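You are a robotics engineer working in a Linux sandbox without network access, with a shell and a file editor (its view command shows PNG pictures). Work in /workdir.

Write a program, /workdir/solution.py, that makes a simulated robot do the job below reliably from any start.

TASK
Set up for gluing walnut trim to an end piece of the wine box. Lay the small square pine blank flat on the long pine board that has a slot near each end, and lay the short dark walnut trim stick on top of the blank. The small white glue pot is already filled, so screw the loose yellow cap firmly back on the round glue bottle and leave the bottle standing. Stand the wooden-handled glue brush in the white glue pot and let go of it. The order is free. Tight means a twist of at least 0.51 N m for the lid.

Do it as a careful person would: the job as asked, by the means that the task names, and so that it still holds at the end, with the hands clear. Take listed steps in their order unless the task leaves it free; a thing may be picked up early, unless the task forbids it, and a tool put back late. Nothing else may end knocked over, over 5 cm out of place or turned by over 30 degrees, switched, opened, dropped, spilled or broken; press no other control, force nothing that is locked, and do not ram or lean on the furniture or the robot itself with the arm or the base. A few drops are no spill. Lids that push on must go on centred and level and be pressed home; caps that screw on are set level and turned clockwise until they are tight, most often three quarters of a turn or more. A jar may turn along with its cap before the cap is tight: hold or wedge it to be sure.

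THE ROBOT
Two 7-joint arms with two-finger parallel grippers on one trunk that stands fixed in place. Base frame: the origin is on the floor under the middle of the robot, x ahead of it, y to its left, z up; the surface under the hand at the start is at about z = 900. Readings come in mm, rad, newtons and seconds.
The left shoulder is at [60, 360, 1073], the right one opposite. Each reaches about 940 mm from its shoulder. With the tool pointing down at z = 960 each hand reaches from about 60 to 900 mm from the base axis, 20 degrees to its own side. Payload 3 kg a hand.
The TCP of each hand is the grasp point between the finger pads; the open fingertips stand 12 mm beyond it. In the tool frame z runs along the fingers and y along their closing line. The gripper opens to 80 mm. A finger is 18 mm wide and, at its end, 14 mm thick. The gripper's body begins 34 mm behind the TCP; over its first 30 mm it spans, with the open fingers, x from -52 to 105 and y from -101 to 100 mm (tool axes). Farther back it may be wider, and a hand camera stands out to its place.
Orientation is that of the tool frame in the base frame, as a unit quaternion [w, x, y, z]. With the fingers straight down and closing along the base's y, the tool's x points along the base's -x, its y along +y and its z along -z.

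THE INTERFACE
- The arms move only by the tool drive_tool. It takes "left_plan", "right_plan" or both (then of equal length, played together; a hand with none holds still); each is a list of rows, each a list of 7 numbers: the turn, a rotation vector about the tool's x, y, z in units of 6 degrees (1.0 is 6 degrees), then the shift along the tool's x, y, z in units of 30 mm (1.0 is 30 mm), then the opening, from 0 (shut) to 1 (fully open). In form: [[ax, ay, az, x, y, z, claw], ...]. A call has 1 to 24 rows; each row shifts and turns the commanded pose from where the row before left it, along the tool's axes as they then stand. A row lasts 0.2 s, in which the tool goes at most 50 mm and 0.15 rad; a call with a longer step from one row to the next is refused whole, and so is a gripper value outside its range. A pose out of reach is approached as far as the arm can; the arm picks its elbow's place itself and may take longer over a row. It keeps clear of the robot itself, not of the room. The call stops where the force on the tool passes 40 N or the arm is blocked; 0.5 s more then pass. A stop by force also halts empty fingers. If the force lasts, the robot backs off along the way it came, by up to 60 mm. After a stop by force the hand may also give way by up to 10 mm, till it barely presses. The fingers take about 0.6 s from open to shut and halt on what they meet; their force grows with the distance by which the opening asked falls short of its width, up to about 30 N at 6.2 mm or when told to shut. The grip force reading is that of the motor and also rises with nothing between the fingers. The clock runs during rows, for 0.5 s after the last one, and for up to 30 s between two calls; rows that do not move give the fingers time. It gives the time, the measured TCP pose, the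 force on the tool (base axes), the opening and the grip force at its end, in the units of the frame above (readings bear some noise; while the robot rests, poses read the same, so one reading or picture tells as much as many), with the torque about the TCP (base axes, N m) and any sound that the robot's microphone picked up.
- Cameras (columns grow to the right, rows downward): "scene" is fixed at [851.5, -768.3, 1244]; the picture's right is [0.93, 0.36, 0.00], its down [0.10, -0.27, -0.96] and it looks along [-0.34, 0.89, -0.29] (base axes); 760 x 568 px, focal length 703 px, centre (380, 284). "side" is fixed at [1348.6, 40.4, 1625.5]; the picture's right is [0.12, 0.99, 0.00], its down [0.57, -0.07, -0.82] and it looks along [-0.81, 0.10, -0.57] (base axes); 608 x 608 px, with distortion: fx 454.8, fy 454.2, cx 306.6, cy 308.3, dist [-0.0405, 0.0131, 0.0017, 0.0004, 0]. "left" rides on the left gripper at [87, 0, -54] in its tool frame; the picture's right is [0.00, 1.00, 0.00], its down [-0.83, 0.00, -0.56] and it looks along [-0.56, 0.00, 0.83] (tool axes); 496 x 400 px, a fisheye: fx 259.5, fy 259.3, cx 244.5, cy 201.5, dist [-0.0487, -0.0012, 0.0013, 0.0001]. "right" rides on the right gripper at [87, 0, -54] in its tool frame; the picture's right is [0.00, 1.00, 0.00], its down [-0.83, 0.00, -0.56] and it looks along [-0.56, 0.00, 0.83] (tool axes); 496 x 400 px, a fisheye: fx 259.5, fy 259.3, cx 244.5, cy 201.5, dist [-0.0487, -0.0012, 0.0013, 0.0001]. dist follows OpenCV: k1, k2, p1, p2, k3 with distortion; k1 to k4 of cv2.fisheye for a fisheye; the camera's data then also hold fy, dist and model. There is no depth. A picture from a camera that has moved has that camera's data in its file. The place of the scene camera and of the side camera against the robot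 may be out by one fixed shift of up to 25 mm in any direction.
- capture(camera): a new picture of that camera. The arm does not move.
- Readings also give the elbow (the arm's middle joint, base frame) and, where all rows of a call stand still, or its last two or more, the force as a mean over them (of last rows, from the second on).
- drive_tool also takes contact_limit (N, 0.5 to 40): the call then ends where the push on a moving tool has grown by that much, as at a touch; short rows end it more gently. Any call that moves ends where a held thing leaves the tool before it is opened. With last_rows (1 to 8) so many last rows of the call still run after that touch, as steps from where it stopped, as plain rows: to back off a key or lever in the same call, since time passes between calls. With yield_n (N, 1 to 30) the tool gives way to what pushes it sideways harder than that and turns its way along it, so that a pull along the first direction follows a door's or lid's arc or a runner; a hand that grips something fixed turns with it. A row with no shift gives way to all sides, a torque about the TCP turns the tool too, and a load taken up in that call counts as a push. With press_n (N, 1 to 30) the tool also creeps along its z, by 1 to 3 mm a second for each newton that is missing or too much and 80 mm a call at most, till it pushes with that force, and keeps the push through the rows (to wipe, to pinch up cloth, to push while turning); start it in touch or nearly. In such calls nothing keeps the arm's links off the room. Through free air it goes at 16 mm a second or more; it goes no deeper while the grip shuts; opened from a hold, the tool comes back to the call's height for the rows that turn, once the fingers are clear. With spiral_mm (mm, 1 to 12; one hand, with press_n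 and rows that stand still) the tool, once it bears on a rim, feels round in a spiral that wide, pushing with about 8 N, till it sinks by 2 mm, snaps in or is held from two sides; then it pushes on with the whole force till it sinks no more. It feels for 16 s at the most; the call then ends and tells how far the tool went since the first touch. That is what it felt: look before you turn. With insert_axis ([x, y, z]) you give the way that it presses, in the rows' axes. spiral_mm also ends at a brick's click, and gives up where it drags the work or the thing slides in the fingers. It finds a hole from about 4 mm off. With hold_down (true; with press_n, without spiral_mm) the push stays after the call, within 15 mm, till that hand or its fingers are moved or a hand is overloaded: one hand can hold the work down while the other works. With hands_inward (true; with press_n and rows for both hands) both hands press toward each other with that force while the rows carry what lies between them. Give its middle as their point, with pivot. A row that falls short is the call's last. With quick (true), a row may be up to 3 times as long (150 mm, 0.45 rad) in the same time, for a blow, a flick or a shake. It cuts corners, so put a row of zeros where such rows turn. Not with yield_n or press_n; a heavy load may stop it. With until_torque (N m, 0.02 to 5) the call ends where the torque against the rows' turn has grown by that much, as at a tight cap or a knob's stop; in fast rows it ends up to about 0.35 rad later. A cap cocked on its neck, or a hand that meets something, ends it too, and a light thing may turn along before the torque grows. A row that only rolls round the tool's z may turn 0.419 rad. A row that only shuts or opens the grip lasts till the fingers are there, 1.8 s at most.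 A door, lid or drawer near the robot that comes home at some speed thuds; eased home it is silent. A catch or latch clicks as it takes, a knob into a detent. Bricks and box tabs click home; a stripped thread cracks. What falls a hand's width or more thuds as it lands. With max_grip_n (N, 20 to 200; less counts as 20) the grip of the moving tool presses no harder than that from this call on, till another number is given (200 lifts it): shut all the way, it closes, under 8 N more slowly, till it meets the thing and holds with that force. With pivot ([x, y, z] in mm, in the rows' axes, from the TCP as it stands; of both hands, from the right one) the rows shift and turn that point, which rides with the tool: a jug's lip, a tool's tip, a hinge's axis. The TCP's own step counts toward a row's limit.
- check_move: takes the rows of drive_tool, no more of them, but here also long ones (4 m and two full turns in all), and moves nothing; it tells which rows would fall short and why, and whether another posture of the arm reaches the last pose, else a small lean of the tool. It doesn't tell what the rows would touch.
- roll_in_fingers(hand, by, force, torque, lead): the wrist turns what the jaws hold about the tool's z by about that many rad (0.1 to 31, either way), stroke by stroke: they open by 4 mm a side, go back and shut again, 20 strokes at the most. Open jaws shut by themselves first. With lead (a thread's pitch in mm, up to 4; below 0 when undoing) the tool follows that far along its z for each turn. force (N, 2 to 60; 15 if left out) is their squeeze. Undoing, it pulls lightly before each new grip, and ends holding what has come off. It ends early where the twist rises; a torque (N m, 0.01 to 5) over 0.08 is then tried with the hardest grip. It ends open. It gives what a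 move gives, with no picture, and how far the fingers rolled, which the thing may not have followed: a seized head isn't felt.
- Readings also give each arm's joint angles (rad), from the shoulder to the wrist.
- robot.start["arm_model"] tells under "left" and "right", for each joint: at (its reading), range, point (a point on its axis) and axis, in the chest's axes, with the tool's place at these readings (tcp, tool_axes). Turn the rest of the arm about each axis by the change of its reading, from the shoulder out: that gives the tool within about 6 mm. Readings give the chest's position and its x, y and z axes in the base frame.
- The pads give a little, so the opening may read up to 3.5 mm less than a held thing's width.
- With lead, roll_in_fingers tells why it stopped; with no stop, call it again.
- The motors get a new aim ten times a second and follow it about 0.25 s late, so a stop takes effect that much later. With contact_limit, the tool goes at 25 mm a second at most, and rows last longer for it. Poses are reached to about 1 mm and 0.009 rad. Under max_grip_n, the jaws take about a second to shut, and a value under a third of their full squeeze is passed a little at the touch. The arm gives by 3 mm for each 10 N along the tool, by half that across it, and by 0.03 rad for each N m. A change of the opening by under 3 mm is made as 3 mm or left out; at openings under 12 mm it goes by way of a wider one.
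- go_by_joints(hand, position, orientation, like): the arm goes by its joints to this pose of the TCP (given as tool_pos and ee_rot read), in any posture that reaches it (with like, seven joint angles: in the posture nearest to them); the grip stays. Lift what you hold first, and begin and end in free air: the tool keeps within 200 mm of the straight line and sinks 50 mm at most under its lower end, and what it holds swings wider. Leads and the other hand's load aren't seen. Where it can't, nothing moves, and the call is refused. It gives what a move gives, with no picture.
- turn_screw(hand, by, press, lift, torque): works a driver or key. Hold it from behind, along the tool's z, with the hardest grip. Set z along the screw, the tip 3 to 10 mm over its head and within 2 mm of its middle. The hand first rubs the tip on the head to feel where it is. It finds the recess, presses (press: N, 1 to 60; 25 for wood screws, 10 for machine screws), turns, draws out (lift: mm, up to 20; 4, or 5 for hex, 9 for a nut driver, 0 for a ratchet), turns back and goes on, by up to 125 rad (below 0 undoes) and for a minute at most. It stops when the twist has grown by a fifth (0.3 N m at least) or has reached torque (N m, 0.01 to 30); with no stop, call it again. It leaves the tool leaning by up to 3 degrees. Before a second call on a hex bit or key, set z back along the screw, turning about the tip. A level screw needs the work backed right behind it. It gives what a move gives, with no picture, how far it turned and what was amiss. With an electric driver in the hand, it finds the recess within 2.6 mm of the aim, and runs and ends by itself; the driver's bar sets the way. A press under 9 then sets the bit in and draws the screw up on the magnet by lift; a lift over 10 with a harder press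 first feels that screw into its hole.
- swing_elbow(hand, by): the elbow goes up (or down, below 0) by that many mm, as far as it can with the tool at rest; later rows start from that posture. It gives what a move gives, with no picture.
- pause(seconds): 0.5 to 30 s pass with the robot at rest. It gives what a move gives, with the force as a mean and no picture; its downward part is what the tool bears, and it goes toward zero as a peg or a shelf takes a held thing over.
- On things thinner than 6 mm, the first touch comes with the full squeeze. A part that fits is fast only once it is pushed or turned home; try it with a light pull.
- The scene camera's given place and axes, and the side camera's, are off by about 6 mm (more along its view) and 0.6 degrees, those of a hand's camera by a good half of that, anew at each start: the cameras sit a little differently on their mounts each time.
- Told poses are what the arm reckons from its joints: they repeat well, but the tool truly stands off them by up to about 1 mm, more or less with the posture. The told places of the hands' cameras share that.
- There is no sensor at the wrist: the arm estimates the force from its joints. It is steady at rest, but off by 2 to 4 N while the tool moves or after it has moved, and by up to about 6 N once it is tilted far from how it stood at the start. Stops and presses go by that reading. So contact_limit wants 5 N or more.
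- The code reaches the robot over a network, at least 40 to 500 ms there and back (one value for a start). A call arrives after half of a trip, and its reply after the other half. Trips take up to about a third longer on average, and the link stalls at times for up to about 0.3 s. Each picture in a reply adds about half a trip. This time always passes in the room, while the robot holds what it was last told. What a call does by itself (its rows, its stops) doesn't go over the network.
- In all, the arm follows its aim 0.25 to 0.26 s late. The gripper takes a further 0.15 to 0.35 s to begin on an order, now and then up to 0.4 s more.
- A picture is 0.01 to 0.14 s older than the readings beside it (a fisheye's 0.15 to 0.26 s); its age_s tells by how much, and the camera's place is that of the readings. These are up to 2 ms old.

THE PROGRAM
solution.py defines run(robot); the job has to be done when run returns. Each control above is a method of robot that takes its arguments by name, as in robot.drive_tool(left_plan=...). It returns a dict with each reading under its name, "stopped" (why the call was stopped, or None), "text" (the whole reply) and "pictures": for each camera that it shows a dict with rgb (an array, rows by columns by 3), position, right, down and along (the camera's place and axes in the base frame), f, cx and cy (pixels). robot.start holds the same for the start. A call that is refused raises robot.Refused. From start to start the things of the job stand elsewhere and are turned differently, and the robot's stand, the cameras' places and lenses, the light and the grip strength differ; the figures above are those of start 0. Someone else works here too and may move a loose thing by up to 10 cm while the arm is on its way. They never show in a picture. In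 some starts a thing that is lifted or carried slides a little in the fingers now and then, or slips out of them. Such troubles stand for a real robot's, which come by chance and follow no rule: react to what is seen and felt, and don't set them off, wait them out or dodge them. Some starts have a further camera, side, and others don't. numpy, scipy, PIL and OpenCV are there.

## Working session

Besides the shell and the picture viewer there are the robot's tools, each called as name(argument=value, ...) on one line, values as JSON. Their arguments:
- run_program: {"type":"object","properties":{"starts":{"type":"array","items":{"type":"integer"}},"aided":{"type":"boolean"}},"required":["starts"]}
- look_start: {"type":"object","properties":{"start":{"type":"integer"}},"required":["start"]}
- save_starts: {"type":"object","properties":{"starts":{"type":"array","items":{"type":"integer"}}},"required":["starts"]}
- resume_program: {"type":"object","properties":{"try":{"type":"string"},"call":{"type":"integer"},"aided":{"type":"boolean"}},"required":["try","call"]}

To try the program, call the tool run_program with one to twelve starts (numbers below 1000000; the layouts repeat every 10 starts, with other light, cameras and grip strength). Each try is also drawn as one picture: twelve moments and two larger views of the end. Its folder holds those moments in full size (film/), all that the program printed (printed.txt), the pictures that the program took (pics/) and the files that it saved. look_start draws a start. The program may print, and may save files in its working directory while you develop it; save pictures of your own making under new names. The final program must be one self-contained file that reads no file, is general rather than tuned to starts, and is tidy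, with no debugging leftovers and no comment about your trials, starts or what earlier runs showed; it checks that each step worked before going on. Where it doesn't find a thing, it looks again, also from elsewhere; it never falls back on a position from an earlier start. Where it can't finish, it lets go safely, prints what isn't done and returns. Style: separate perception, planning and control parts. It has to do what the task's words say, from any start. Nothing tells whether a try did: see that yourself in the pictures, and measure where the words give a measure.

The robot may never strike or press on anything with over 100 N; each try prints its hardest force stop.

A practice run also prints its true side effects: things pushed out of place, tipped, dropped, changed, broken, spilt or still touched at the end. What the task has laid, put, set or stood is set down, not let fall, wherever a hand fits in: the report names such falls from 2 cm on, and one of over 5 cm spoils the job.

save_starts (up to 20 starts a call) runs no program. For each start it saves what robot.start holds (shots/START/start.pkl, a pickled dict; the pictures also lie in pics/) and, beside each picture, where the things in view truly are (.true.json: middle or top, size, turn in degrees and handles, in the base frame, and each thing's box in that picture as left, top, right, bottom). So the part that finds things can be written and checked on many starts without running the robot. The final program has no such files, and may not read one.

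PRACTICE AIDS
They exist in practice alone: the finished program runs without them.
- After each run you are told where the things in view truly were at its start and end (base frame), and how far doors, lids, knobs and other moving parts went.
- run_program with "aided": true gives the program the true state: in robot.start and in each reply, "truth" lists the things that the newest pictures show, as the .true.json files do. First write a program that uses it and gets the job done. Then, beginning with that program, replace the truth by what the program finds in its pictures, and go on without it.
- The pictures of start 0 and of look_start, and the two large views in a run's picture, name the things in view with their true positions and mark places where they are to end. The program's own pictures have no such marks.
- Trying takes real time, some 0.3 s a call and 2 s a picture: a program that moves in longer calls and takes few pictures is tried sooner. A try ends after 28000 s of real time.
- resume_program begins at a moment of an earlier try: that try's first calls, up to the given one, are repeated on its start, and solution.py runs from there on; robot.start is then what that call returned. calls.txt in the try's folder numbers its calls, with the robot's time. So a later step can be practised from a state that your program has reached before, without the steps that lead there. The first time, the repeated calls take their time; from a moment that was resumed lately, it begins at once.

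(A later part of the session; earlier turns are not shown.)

run_program(starts=[80,81,82,83,84,85,86,87,88,89], aided=true)

```text
start 80: the simulator could not run this start; take another

start 81: the program ran to its end; ended at 4003 s after 1987 calls; force stops 0; side effects: glue bottle is still touched; glue bottle/cap is still touched; picture: runs/043_start81/film.png
truly, at the start (base frame, mm): square pine blank middle [281.0, -214.0, 909.0], turned -7.0 degrees; pine board face top [480.0, -312.0, 918.0], turned -90.0 degrees; short walnut trim middle [403.0, -412.0, 905.0], turned 87.0 degrees; round glue bottle middle [449.0, 71.0, 984.0], turned -163.0 degrees; glue brush middle [346.0, 291.0, 905.0], turned 89.0 degrees; glue pot top [778.0, 21.0, 904.0], turned -145.0 degrees; sanding disc middle [703.0, 190.0, 1025.0], turned to 0.0 degrees (shut 0.0, open 360.0); sanding block middle [560.0, 143.0, 915.0], turned 0.0 degrees; sander switch middle [775.0, 107.0, 988.0], turned to -22.0 degrees (shut -22.0, open 22.0); sliding box lid middle [745.0, -363.0, 1000.0], slid to 0.0 (shut 0.0, open 330.0); slotted pine board middle [480.0, -312.0, 909.0], turned -90.0 degrees; pine wine box middle [745.0, -350.0, 956.0], turned -90.0 degrees; lid middle [400.0, -22.0, 910.0], turned -90.0 degrees; glue pot middle [778.0, 21.0, 920.0], turned -145.0 degrees; beech joining wafer middle [527.0, -536.0, 906.0], turned -87.0 degrees; beech joining wafer middle [555.0, -536.0, 906.0], turned -92.0 degrees
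truly, at the end (base frame, mm): square pine blank middle [481.0, -313.0, 927.0], turned 0.0 degrees; pine board face top [480.0, -312.0, 918.0], turned -90.0 degrees; short walnut trim middle [481.0, -314.0, 941.0], turned 90.0 degrees; round glue bottle middle [447.0, 71.0, 984.0], turned -166.0 degrees; glue brush middle [775.0, 21.0, 984.0], turned -100.0 degrees; glue pot top [778.0, 21.0, 904.0], turned -145.0 degrees; black stand middle [2870.0, -2191.0, 457.0], turned -90.0 degrees; lid middle [453.0, 70.0, 1078.0], turned 78.0 degrees; sanding block middle [560.0, 143.0, 915.0], turned 0.0 degrees; sanding disc middle [703.0, 190.0, 1025.0], turned to 0.0 degrees (shut 0.0, open 360.0); tape measure middle [730.0, -80.0, 933.0], turned -20.0 degrees; sander switch middle [775.0, 107.0, 988.0], turned to -22.0 degrees (shut -22.0, open 22.0); glue pot middle [778.0, 21.0, 920.0], turned -145.0 degrees; slotted pine board middle [480.0, -312.0, 909.0], turned -90.0 degrees
truly, parts that move: sanding disc turns from 0 (shut) to 360 (open) degrees: 0 at the start, 0 to 0 on the way, 0 at the end; sander switch turns from -22 (shut) to 22 (open) degrees: -22 at the start, -22 to -22 on the way, -22 at the end; sliding box lid slides from 0 (shut) to 330 (open) mm: 0 at the start, 0 to 0 on the way, 0 at the end
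While screwing the cap tight: injected drop.
While screwing the cap tight: the cap does not go over the neck.
While screwing the cap tight: the cap does not go over the neck.
While screwing the cap tight: the cap does not go over the neck.
While screwing the cap tight: the cap does not go over the neck.
While screwing the cap tight: the cap does not go over the neck.
While laying the blank on the board: injected drop.
While laying the trim on the blank: injected drop.
While screwing the cap tight: the cap does not go over the neck.
While screwing the cap tight: the cap does not go over the neck.
While screwing the cap tight: the cap does not go over the neck.
While screwing the cap tight: the cap does not go over the neck.
While screwing the cap tight: the cap does not go over the neck.
While screwing the cap tight: the cap does not go over the neck.
While screwing the cap tight: the cap does not go over the neck.
While screwing the cap tight: the cap does not go over the neck.
ess
    return self.drive(hand, [self.pose(hand)] * rows, press_n=force, **options)
           ~~~~~~~~~~^^^^^^^^^^^^^^^^^^^^^^^^^^^^^^^^^^^^^^^^^^^^^^^^^^^^^^^^^^
  File "solution.py", line 1498, in drive
    stopped = self.call("drive_tool", **{hand + "_plan": rows[first:first + 24]}, **options)["stopped"]
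              ~~~~~~~~~^^^^^^^^^^^^^^^^^^^^^^^^^^^^^^^^^^^^^^^^^^^^^^^^^^^^^^^^^^^^^^^^^^^^^
  File "solution.py", line 2298, in g
    if before: before(self,*a,**k)
               ~~~~~~^^^^^^^^^^^^^
  File "solution.py", line 2326, in guard
    if _tm.time()-t0>GUARD: raise RuntimeError('time guard')
                            ^^^^^^^^^^^^^^^^^^^^^^^^^^^^^^^^
RuntimeError: time guard

start 82: the program ran to its end; ended at 2800 s after 1311 calls; force stops 0; side effects: glue bottle was pushed out of place; glue bottle is still touched; end board was dropped, not set down; square pine blank was let fall 6 cm into its place; picture: runs/043_start82/film.png
truly, at the start (base frame, mm): square pine blank middle [314.0, 429.0, 909.0], turned 45.0 degrees; pine board face top [501.0, 622.0, 918.0], turned 155.0 degrees; short walnut trim middle [437.0, 334.0, 905.0], turned -59.0 degrees; round glue bottle middle [124.0, 584.0, 984.0], turned -134.0 degrees; glue brush middle [86.0, 817.0, 905.0], turned 113.0 degrees; glue pot top [362.0, 895.0, 904.0], turned 124.0 degrees; black stand middle [3508.0, 905.0, 457.0], turned -45.0 degrees; slotted pine board middle [501.0, 622.0, 909.0], turned 155.0 degrees
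truly, at the end (base frame, mm): square pine blank middle [418.0, 444.0, 945.0], turned -4.0 degrees; pine board face top [501.0, 622.0, 918.0], turned 155.0 degrees; short walnut trim middle [517.0, 289.0, 905.0], turned -180.0 degrees; round glue bottle middle [579.0, 189.0, 1032.0], turned -134.0 degrees; glue brush middle [364.0, 894.0, 984.0], turned -80.0 degrees; glue pot top [362.0, 895.0, 904.0], turned 124.0 degrees; beech joining wafer middle [725.0, 374.0, 906.0], turned -49.0 degrees; beech joining wafer middle [681.0, 418.0, 906.0], turned -42.0 degrees; beech joining wafer middle [745.0, 394.0, 906.0], turned -40.0 degrees; shallow steel tray middle [723.0, 416.0, 907.0], turned -45.0 degrees; beech joining wafer middle [701.0, 438.0, 906.0], turned -47.0 degrees; beech joining wafer middle [764.0, 414.0, 906.0], turned -48.0 degrees; beech joining wafer middle [721.0, 457.0, 906.0], turned -41.0 degrees
truly, parts that move: sliding box lid slides from 0 (shut) to 330 (open) mm: 0 at the start, 0 to 0 on the way, 0 at the end; sanding disc turns from 0 (shut) to 360 (open) degrees: 0 at the start, 0 to 0 on the way, 0 at the end; sander switch turns from -22 (shut) to 22 (open) degrees: -22 at the start, -22 to -22 on the way, -22 at the end
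While laying the blank on the board: injected drop.
While laying the blank on the board: injected drop.
While screwing the cap tight: injected drop.
While screwing the cap tight: the cap does not go over the neck.
While screwing the cap tight: the cap does not go over the neck.
While screwing the cap tight: the cap does not go over the neck.
While screwing the cap tight: the cap does not go over the neck.
While screwing the cap tight: the cap does not go over the neck.
h(plan.hand, roughly=onto, load=plan.stops["over"].load)
    ~~~~~~~~~~^^^^^^^^^^^^^^^^^^^^^^^^^^^^^^^^^^^^^^^^^^^^^^^^^^^^^^^
  File "solution.py", line 2299, in g
    try: r=f(self,*a,**k)
           ~^^^^^^^^^^^^^
  File "solution.py", line 1855, in watch
    view = self.rig.look(hand)
  File "solution.py", line 1588, in look
    self.call("pause", seconds=0.5)
    ~~~~~~~~~^^^^^^^^^^^^^^^^^^^^^^
  File "solution.py", line 2298, in g
    if before: before(self,*a,**k)
               ~~~~~~^^^^^^^^^^^^^
  File "solution.py", line 2326, in guard
    if _tm.time()-t0>GUARD: raise RuntimeError('time guard')
                            ^^^^^^^^^^^^^^^^^^^^^^^^^^^^^^^^
RuntimeError: time guard

start 83: the program ran to its end; ended at 4508 s after 2286 calls; force stops 0; side effects: none; picture: runs/043_start83/film.png
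truly, at the start (base frame, mm): square pine blank middle [600.0, -40.0, 909.0], turned 2.0 degrees; pine board face top [791.0, 84.0, 918.0], turned -85.0 degrees; short walnut trim middle [604.0, -165.0, 905.0], turned 72.0 degrees; round glue bottle middle [566.0, 95.0, 984.0], turned -54.0 degrees; glue brush middle [707.0, 435.0, 905.0], turned -10.0 degrees; glue pot top [836.0, 331.0, 904.0], turned 149.0 degrees; lid middle [700.0, 300.0, 910.0], turned -90.0 degrees
truly, at the end (base frame, mm): square pine blank middle [793.0, 79.0, 927.0], turned -86.0 degrees; pine board face top [791.0, 84.0, 918.0], turned -85.0 degrees; short walnut trim middle [791.0, 77.0, 941.0], turned 4.0 degrees; round glue bottle middle [572.0, 87.0, 984.0], turned -60.0 degrees; glue brush middle [857.0, 310.0, 985.0], turned 108.0 degrees; glue pot top [857.0, 312.0, 904.0], turned 141.0 degrees; black stand middle [3170.0, -1791.0, 457.0], turned -90.0 degrees; lid middle [631.0, 258.0, 910.0], turned 175.0 degrees; slotted pine board middle [791.0, 84.0, 909.0], turned -85.0 degrees; glue pot middle [857.0, 312.0, 920.0], turned 141.0 degrees; sanding block middle [860.0, 465.0, 915.0], turned 0.0 degrees
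truly, parts that move: sanding disc turns from 0 (shut) to 360 (open) degrees: 0 at the start, 0 to 0 on the way, 0 at the end; sliding box lid slides from 0 (shut) to 330 (open) mm: 0 at the start, 0 to 0 on the way, 0 at the end; sander switch turns from -22 (shut) to 22 (open) degrees: -22 at the start, -22 to -22 on the way, -22 at the end
While screwing the cap tight: injected drop.
While screwing the cap tight: the cap does not go over the neck.
While screwing the cap tight: the cap does not go over the neck.
While screwing the cap tight: the left hand was stopped: stopped in row 10 (left hand): the held thing left the tool; the commanded pose is now the measured one.
While screwing the cap tight: the cap does not go over the neck.
While screwing the cap tight: the cap does not go over the neck.
While laying the blank on the board: injected drop.
While laying the trim on the blank: injected drop.
While standing the brush in the pot: the left hand was stopped: stopped in row 3 (left hand): the held thing left the tool; the commanded pose is now the measured one.
While standing the brush in the pot: the left hand was stopped: stopped in row 3 (left hand): the held thing left the tool; the commanded pose is now the measured one.
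While standing the brush in the pot: the brush does not come down on the pot's floor.
While screwing the cap tight: the cap does not go over the neck.
While screwing the cap tight: the cap does not go over the neck.
While screwing the cap tight: the cap does not go over the neck.
While screwing the cap tight: the cap does not go over the neck.
While screwing the cap tight: the cap does not go over the neck.
While screwing the cap tight: the cap does not go over the neck.
While screwing the cap tight: the cap does not go over the neck.
While screwing the cap tight: the cap does not go over the neck.
While screwing the cap tight: the cap does not go over the neck.
While screwing the cap tight: the cap does not go over the neck.
While screwing the cap tight: the cap does not go over the neck.
 holdings
    for hold in itertools.islice(self.feasible(self.ways.bottle_holdings(holders)), 24):
                ~~~~~~~~~~~~~~~~^^^^^^^^^^^^^^^^^^^^^^^^^^^^^^^^^^^^^^^^^^^^^^^^^^^^^^^
  File "solution.py", line 1083, in feasible
    good += self.follow(hand, own, postures[hand], bodies[other(hand)], True) if own else []
            ~~~~~~~~~~~^^^^^^^^^^^^^^^^^^^^^^^^^^^^^^^^^^^^^^^^^^^^^^^^^^^^^^
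  File "solution.py", line 2298, in g
    if before: before(self,*a,**k)
               ~~~~~~^^^^^^^^^^^^^
  File "solution.py", line 2326, in guard
    if _tm.time()-t0>GUARD: raise RuntimeError('time guard')
                            ^^^^^^^^^^^^^^^^^^^^^^^^^^^^^^^^
RuntimeError: time guard

start 84: the program ran to its end; ended at 1690 s after 957 calls; force stops 0; side effects: none; picture: runs/043_start84/film.png
truly, at the start (base frame, mm): square pine blank middle [498.0, -54.0, 909.0], turned -59.0 degrees; pine board face top [655.0, -40.0, 918.0], turned -88.0 degrees; short walnut trim middle [474.0, -242.0, 905.0], turned -148.0 degrees; round glue bottle middle [626.0, 336.0, 984.0], turned 39.0 degrees; glue brush middle [492.0, 333.0, 905.0], turned -107.0 degrees; glue pot top [753.0, 210.0, 904.0], turned -163.0 degrees; black stand middle [3070.0, -1841.0, 457.0], turned -90.0 degrees; lid middle [600.0, 226.0, 910.0], turned -90.0 degrees; sanding block middle [760.0, 391.0, 915.0], turned 0.0 degrees; slotted pine board middle [655.0, -40.0, 909.0], turned -88.0 degrees; sanding disc middle [903.0, 540.0, 1025.0], turned to 0.0 degrees (shut 0.0, open 360.0); glue pot middle [753.0, 210.0, 920.0], turned -163.0 degrees
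truly, at the end (base frame, mm): square pine blank middle [661.0, -41.0, 927.0], turned -88.0 degrees; pine board face top [655.0, -40.0, 918.0], turned -88.0 degrees; short walnut trim middle [662.0, -42.0, 941.0], turned -178.0 degrees; round glue bottle middle [626.0, 338.0, 984.0], turned 37.0 degrees; glue brush middle [764.0, 278.0, 933.0], turned -101.0 degrees; glue pot top [753.0, 210.0, 904.0], turned -163.0 degrees; black stand middle [3070.0, -1841.0, 457.0], turned -90.0 degrees; lid middle [626.0, 338.0, 1062.0], turned 18.0 degrees; glue pot middle [753.0, 210.0, 920.0], turned -163.0 degrees; tape measure middle [930.0, 270.0, 933.0], turned -20.0 degrees; sanding block middle [760.0, 391.0, 915.0], turned 0.0 degrees; sliding box lid middle [945.0, -13.0, 1000.0], slid to 0.0 (shut 0.0, open 330.0); pine wine box middle [945.0, 0.0, 956.0], turned -90.0 degrees; slotted pine board middle [655.0, -40.0, 909.0], turned -88.0 degrees; sander switch middle [975.0, 457.0, 988.0], turned to -22.0 degrees (shut -22.0, open 22.0); sanding disc middle [903.0, 540.0, 1025.0], turned to 0.0 degrees (shut 0.0, open 360.0)
truly, parts that move: sanding disc turns from 0 (shut) to 360 (open) degrees: 0 at the start, 0 to 0 on the way, 0 at the end; sander switch turns from -22 (shut) to 22 (open) degrees: -22 at the start, -22 to -22 on the way, -22 at the end; sliding box lid slides from 0 (shut) to 330 (open) mm: 0 at the start, 0 to 0 on the way, 0 at the end
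While screwing the cap tight: injected drop.
While laying the blank on the board: injected drop.
While laying the trim on the blank: injected drop.
While standing the brush in the pot: there is no room to work.
While standing the brush in the pot: there is no room to work.
While standing the brush in the pot: there is no room to work.
Not done: standing the brush in the pot.

start 85: the program ran to its end; ended at 1615 s after 934 calls; force stops 0; side effects: none; picture: runs/043_start85/film.png
truly, at the start (base frame, mm): square pine blank middle [568.0, -99.0, 909.0], turned 174.0 degrees; pine board face top [740.0, -134.0, 918.0], turned 110.0 degrees; short walnut trim middle [526.0, -318.0, 905.0], turned -70.0 degrees; round glue bottle middle [533.0, 49.0, 984.0], turned 11.0 degrees; glue brush middle [593.0, 302.0, 905.0], turned 6.0 degrees; glue pot top [760.0, 164.0, 904.0], turned 13.0 degrees; black stand middle [3120.0, -1841.0, 457.0], turned -90.0 degrees; lid middle [650.0, 123.0, 910.0], turned -90.0 degrees; slotted pine board middle [740.0, -134.0, 909.0], turned 110.0 degrees; glue pot middle [760.0, 164.0, 920.0], turned 13.0 degrees; beech joining wafer middle [777.0, -391.0, 906.0], turned -87.0 degrees
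truly, at the end (base frame, mm): square pine blank middle [742.0, -132.0, 927.0], turned -161.0 degrees; pine board face top [740.0, -134.0, 918.0], turned 110.0 degrees; short walnut trim middle [742.0, -132.0, 941.0], turned -70.0 degrees; round glue bottle middle [534.0, 49.0, 984.0], turned 11.0 degrees; glue brush middle [759.0, 165.0, 984.0], turned 175.0 degrees; glue pot top [760.0, 164.0, 904.0], turned 13.0 degrees; black stand middle [3120.0, -1841.0, 457.0], turned -90.0 degrees; glue pot middle [760.0, 164.0, 920.0], turned 13.0 degrees; sanding block middle [810.0, 288.0, 915.0], turned 0.0 degrees; lid middle [534.0, 49.0, 1062.0], turned 13.0 degrees; tape measure middle [980.0, 270.0, 933.0], turned -20.0 degrees; sliding box lid middle [995.0, -13.0, 1000.0], slid to 0.0 (shut 0.0, open 330.0); pine wine box middle [995.0, 0.0, 956.0], turned -90.0 degrees; slotted pine board middle [740.0, -134.0, 909.0], turned 110.0 degrees; sander switch middle [1025.0, 457.0, 988.0], turned to -22.0 degrees (shut -22.0, open 22.0); wine bottle middle [1150.0, 280.0, 1050.0], turned -80.0 degrees
truly, parts that move: sliding box lid slides from 0 (shut) to 330 (open) mm: 0 at the start, 0 to 0 on the way, 0 at the end; sanding disc turns from 0 (shut) to 360 (open) degrees: 0 at the start, 0 to 0 on the way, 0 at the end; sander switch turns from -22 (shut) to 22 (open) degrees: -22 at the start, -22 to -22 on the way, -22 at the end
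While screwing the cap tight: injected drop.
While laying the blank on the board: the blank is not where it was.
While laying the blank on the board: injected drop.
While laying the trim on the blank: injected drop.
While laying the trim on the blank: the blank is not where it was.
While standing the brush in the pot: the left hand was stopped: stopped in row 2 (left hand): the held thing left the tool; the commanded pose is now the measured one.
While standing the brush in the pot: the left hand was stopped: stopped in row 2 (left hand): the held thing left the tool; the commanded pose is now the measured one.

start 86: the program ran to its end; ended at 3983 s after 2106 calls; force stops 0; side effects: none; picture: runs/043_start86/film.png
truly, at the start (base frame, mm): square pine blank middle [525.0, 74.0, 909.0], turned 58.0 degrees; pine board face top [739.0, 35.0, 918.0], turned -90.0 degrees; short walnut trim middle [500.0, -111.0, 905.0], turned -53.0 degrees; round glue bottle middle [574.0, 303.0, 984.0], turned -99.0 degrees; glue brush middle [658.0, 548.0, 905.0], turned 87.0 degrees; glue pot top [761.0, 368.0, 904.0], turned 100.0 degrees; black stand middle [3120.0, -1791.0, 457.0], turned -90.0 degrees; slotted pine board middle [739.0, 35.0, 909.0], turned -90.0 degrees; lid middle [650.0, 302.0, 910.0], turned -90.0 degrees; glue pot middle [761.0, 368.0, 920.0], turned 100.0 degrees
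truly, at the end (base frame, mm): square pine blank middle [741.0, 34.0, 927.0], turned 89.0 degrees; pine board face top [739.0, 35.0, 918.0], turned -90.0 degrees; short walnut trim middle [741.0, 34.0, 941.0], turned -91.0 degrees; round glue bottle middle [577.0, 294.0, 984.0], turned -103.0 degrees; glue brush middle [759.0, 369.0, 984.0], turned 107.0 degrees; glue pot top [761.0, 368.0, 904.0], turned 100.0 degrees; black stand middle [3120.0, -1791.0, 457.0], turned -90.0 degrees; lid middle [662.0, 141.0, 910.0], turned -51.0 degrees; slotted pine board middle [739.0, 35.0, 909.0], turned -90.0 degrees; sliding box lid middle [995.0, 37.0, 1000.0], slid to 0.0 (shut 0.0, open 330.0); glue pot middle [761.0, 368.0, 920.0], turned 100.0 degrees; pine wine box middle [995.0, 50.0, 956.0], turned -90.0 degrees; beech joining wafer middle [777.0, -212.0, 906.0], turned -87.0 degrees; beech joining wafer middle [805.0, -212.0, 906.0], turned -92.0 degrees; beech joining wafer middle [833.0, -212.0, 906.0], turned -86.0 degrees; shallow steel tray middle [805.0, -243.0, 907.0], turned -90.0 degrees
truly, parts that move: sanding disc turns from 0 (shut) to 360 (open) degrees: 0 at the start, 0 to 0 on the way, 0 at the end; sander switch turns from -22 (shut) to 22 (open) degrees: -22 at the start, -22 to -22 on the way, -22 at the end; sliding box lid slides from 0 (shut) to 330 (open) mm: 0 at the start, 0 to 0 on the way, 0 at the end
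While screwing the cap tight: injected drop.
While screwing the cap tight: the cap does not go over the neck.
While screwing the cap tight: the cap does not go over the neck.
While screwing the cap tight: the cap does not go over the neck.
While screwing the cap tight: the cap does not go over the neck.
While screwing the cap tight: the cap does not go over the neck.
While laying the blank on the board: injected drop.
While laying the blank on the board: the right hand was stopped: stopped in row 1 (right hand): the held thing left the tool; the commanded pose is now the measured one.
While laying the blank on the board: the blank is not where it was.
While laying the trim on the blank: injected drop.
While screwing the cap tight: the cap does not go over the neck.
While screwing the cap tight: the cap does not go over the neck.
While screwing the cap tight: the cap does not go over the neck.
While screwing the cap tight: the cap does not go over the neck.
While screwing the cap tight: the cap does not go over the neck.
While screwing the cap tight: the cap does not go over the neck.
While screwing the cap tight: the cap does not go over the neck.
While screwing the cap tight: the cap does not go over the neck.
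While screwing the cap tight: the cap does not go over the neck.
6, in holdings
    capping = self.best(cappings(other(hold.hand)), bodies={hold.hand: links})
  File "solution.py", line 1638, in best
    return next(self.feasible(plans, bodies), None)
  File "solution.py", line 1083, in feasible
    good += self.follow(hand, own, postures[hand], bodies[other(hand)], True) if own else []
            ~~~~~~~~~~~^^^^^^^^^^^^^^^^^^^^^^^^^^^^^^^^^^^^^^^^^^^^^^^^^^^^^^
  File "solution.py", line 2298, in g
    if before: before(self,*a,**k)
               ~~~~~~^^^^^^^^^^^^^
  File "solution.py", line 2326, in guard
    if _tm.time()-t0>GUARD: raise RuntimeError('time guard')
                            ^^^^^^^^^^^^^^^^^^^^^^^^^^^^^^^^
RuntimeError: time guard

start 87: the program ran to its end; ended at 4035 s after 2109 calls; force stops 0; side effects: none; picture: runs/043_start87/film.png
truly, at the start (base frame, mm): square pine blank middle [544.0, -4.0, 909.0], turned -15.0 degrees; pine board face top [781.0, -9.0, 918.0], turned 113.0 degrees; short walnut trim middle [522.0, -118.0, 905.0], turned -167.0 degrees; round glue bottle middle [556.0, 124.0, 984.0], turned -17.0 degrees; glue brush middle [689.0, 435.0, 905.0], turned 122.0 degrees; glue pot top [733.0, 272.0, 904.0], turned -94.0 degrees; slotted pine board middle [781.0, -9.0, 909.0], turned 113.0 degrees; beech joining wafer middle [777.0, -268.0, 906.0], turned -87.0 degrees; beech joining wafer middle [805.0, -268.0, 906.0], turned -92.0 degrees; beech joining wafer middle [833.0, -268.0, 906.0], turned -86.0 degrees; shallow steel tray middle [805.0, -299.0, 907.0], turned -90.0 degrees; beech joining wafer middle [777.0, -330.0, 906.0], turned -94.0 degrees; beech joining wafer middle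 [805.0, -330.0, 906.0], turned -85.0 degrees; lid middle [650.0, 246.0, 910.0], turned -90.0 degrees; beech joining wafer middle [833.0, -330.0, 906.0], turned -93.0 degrees
truly, at the end (base frame, mm): square pine blank middle [783.0, -8.0, 927.0], turned 23.0 degrees; pine board face top [781.0, -9.0, 918.0], turned 113.0 degrees; short walnut trim middle [784.0, -8.0, 941.0], turned -158.0 degrees; round glue bottle middle [557.0, 118.0, 984.0], turned -16.0 degrees; glue brush middle [733.0, 270.0, 984.0], turned 34.0 degrees; glue pot top [733.0, 272.0, 904.0], turned -94.0 degrees; black stand middle [3120.0, -1791.0, 457.0], turned -90.0 degrees; beech joining wafer middle [777.0, -330.0, 906.0], turned -94.0 degrees; beech joining wafer middle [805.0, -330.0, 906.0], turned -85.0 degrees; beech joining wafer middle [777.0, -268.0, 906.0], turned -87.0 degrees; shallow steel tray middle [805.0, -299.0, 907.0], turned -90.0 degrees; beech joining wafer middle [805.0, -268.0, 906.0], turned -92.0 degrees; beech joining wafer middle [833.0, -330.0, 906.0], turned -93.0 degrees
truly, parts that move: sliding box lid slides from 0 (shut) to 330 (open) mm: 0 at the start, 0 to 0 on the way, 0 at the end; sanding disc turns from 0 (shut) to 360 (open) degrees: 0 at the start, 0 to 0 on the way, 0 at the end; sander switch turns from -22 (shut) to 22 (open) degrees: -22 at the start, -22 to -22 on the way, -22 at the end
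While screwing the cap tight: injected drop.
While screwing the cap tight: the cap does not go over the neck.
While screwing the cap tight: the cap does not go over the neck.
While screwing the cap tight: the cap does not go over the neck.
While screwing the cap tight: the cap does not go over the neck.
While screwing the cap tight: the cap does not go over the neck.
While laying the blank on the board: the blank is not where it was.
While laying the blank on the board: injected drop.
While laying the trim on the blank: injected drop.
While standing the brush in the pot: the pot is not where it was.
While screwing the cap tight: the cap does not go over the neck.
While screwing the cap tight: the cap does not go over the neck.
While screwing the cap tight: the cap does not go over the neck.
While screwing the cap tight: the cap does not go over the neck.
While screwing the cap tight: the cap does not go over the neck.
While screwing the cap tight: the cap does not go over the neck.
While screwing the cap tight: the cap does not go over the neck.
While screwing the cap tight: the cap does not go over the neck.
While screwing the cap tight: the cap does not go over the neck.
 File "solution.py", line 1656, in travel
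    if not self.rig.swing(hand, arm.pose(hop), hop):
           ~~~~~~~~~~~~~~^^^^^^^^^^^^^^^^^^^^^^^^^^
  File "solution.py", line 2299, in g
    try: r=f(self,*a,**k)
           ~^^^^^^^^^^^^^
  File "solution.py", line 1526, in swing
    reply = self.call("go_by_joints", hand=hand, position=pose.p.tolist(), orientation=[w, x, y, z], like=posture.tolist())
  File "solution.py", line 2298, in g
    if before: before(self,*a,**k)
               ~~~~~~^^^^^^^^^^^^^
  File "solution.py", line 2326, in guard
    if _tm.time()-t0>GUARD: raise RuntimeError('time guard')
                            ^^^^^^^^^^^^^^^^^^^^^^^^^^^^^^^^
RuntimeError: time guard

start 88: the program ran to its end; ended at 1453 s after 733 calls; force stops 0; side effects: none; picture: runs/043_start88/film.png
truly, at the start (base frame, mm): square pine blank middle [472.0, -192.0, 909.0], turned 100.0 degrees; pine board face top [760.0, -157.0, 918.0], turned 100.0 degrees; short walnut trim middle [601.0, -282.0, 905.0], turned 120.0 degrees; round glue bottle middle [601.0, -62.0, 984.0], turned -69.0 degrees; glue brush middle [494.0, 113.0, 905.0], turned 13.0 degrees; glue pot top [570.0, 238.0, 904.0], turned 14.0 degrees; black stand middle [3070.0, -1891.0, 457.0], turned -90.0 degrees; beech joining wafer middle [761.0, -404.0, 906.0], turned -87.0 degrees; slotted pine board middle [760.0, -157.0, 909.0], turned 100.0 degrees; beech joining wafer middle [789.0, -404.0, 906.0], turned -92.0 degrees; glue pot middle [570.0, 238.0, 920.0], turned 14.0 degrees; beech joining wafer middle [761.0, -466.0, 906.0], turned -94.0 degrees; shallow steel tray middle [789.0, -435.0, 907.0], turned -90.0 degrees; beech joining wafer middle [817.0, -404.0, 906.0], turned -86.0 degrees; beech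 joining wafer middle [789.0, -466.0, 906.0], turned -85.0 degrees; lid middle [634.0, 110.0, 910.0], turned -90.0 degrees
truly, at the end (base frame, mm): square pine blank middle [762.0, -158.0, 927.0], turned 99.0 degrees; pine board face top [760.0, -157.0, 918.0], turned 100.0 degrees; short walnut trim middle [762.0, -157.0, 941.0], turned 9.0 degrees; round glue bottle middle [602.0, -62.0, 984.0], turned -67.0 degrees; glue brush middle [569.0, 237.0, 985.0], turned 166.0 degrees; glue pot top [570.0, 238.0, 904.0], turned 14.0 degrees; black stand middle [3070.0, -1891.0, 457.0], turned -90.0 degrees; glue pot middle [570.0, 238.0, 920.0], turned 14.0 degrees; lid middle [602.0, -62.0, 1062.0], turned 14.0 degrees; sanding block middle [794.0, 275.0, 915.0], turned 0.0 degrees; tape measure middle [930.0, 220.0, 933.0], turned -20.0 degrees
truly, parts that move: sanding disc turns from 0 (shut) to 360 (open) degrees: 0 at the start, 0 to 0 on the way, 0 at the end; sander switch turns from -22 (shut) to 22 (open) degrees: -22 at the start, -22 to -22 on the way, -22 at the end; sliding box lid slides from 0 (shut) to 330 (open) mm: 0 at the start, 0 to 0 on the way, 0 at the end
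While screwing the cap tight: injected drop.
While laying the blank on the board: injected drop.
While laying the trim on the blank: injected drop.

start 89: the program ran to its end; ended at 1681 s after 862 calls; force stops 0; side effects: none; picture: runs/043_start89/film.png
truly, at the start (base frame, mm): square pine blank middle [562.0, -133.0, 909.0], turned -131.0 degrees; pine board face top [730.0, -171.0, 918.0], turned -90.0 degrees; short walnut trim middle [614.0, -311.0, 905.0], turned -35.0 degrees; round glue bottle middle [556.0, 52.0, 984.0], turned 144.0 degrees; glue brush middle [583.0, 371.0, 905.0], turned -30.0 degrees; glue pot top [841.0, -43.0, 904.0], turned 61.0 degrees; lid middle [650.0, 119.0, 910.0], turned -90.0 degrees; slotted pine board middle [730.0, -171.0, 909.0], turned -90.0 degrees
truly, at the end (base frame, mm): square pine blank middle [732.0, -171.0, 927.0], turned -90.0 degrees; pine board face top [730.0, -171.0, 918.0], turned -90.0 degrees; short walnut trim middle [735.0, -171.0, 941.0], turned 0.0 degrees; round glue bottle middle [556.0, 52.0, 984.0], turned 143.0 degrees; glue brush middle [850.0, -110.0, 934.0], turned 99.0 degrees; glue pot top [841.0, -43.0, 904.0], turned 61.0 degrees; sliding box lid middle [995.0, -13.0, 1000.0], slid to 0.0 (shut 0.0, open 330.0); glue pot middle [841.0, -43.0, 920.0], turned 61.0 degrees; pine wine box middle [995.0, 0.0, 956.0], turned -90.0 degrees; slotted pine board middle [730.0, -171.0, 909.0], turned -90.0 degrees; lid middle [556.0, 52.0, 1062.0], turned 16.0 degrees; sanding block middle [810.0, 284.0, 915.0], turned 0.0 degrees; tape measure middle [980.0, 270.0, 933.0], turned -20.0 degrees; beech joining wafer middle [833.0, -395.0, 906.0], turned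 -86.0 degrees; beech joining wafer middle [805.0, -395.0, 906.0], turned -92.0 degrees; beech joining wafer middle [777.0, -395.0, 906.0], turned -87.0 degrees
truly, parts that move: sliding box lid slides from 0 (shut) to 330 (open) mm: 0 at the start, 0 to 0 on the way, 0 at the end; sanding disc turns from 0 (shut) to 360 (open) degrees: 0 at the start, 0 to 0 on the way, 0 at the end; sander switch turns from -22 (shut) to 22 (open) degrees: -22 at the start, -22 to -22 on the way, -22 at the end
While screwing the cap tight: injected drop.
While laying the blank on the board: injected drop.
While laying the trim on the blank: injected drop.
While standing the brush in the pot: there is no room to work.
While standing the brush in the pot: there is no room to work.
While standing the brush in the pot: there is no room to work.
Not done: standing the brush in the pot.
```

```bash
cd /workdir; ls; ls runs | tail -20; wc -l dev/p*.py
```

```text
__pycache__
crop.py
dev
dev_bak_a
dev_bak_b
dev_bak_c
dev_bak_d
dev_bak_e
lst.py
mm.py
mont.py
pics
runs
shots
solution.py
solution_028.py
start0
041_start69
041_start72
042_start61
042_start63
042_start65
042_start66
042_start67
042_start70
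042_start72
042_start74
043_start80
043_start81
043_start82
043_start83
043_start84
043_start85
043_start86
043_start87
043_start88
043_start89
   117 dev/p0_base.py
   213 dev/p1_view.py
   117 dev/p2_bench.py
   253 dev/p3_things.py
   141 dev/p4_body.py
   275 dev/p5_plan.py
   326 dev/p6_ways.py
   135 dev/p7_rig.py
   301 dev/p8_worker.py
   389 dev/p9_job.py
     8 dev/pr.py
  2275 total
```

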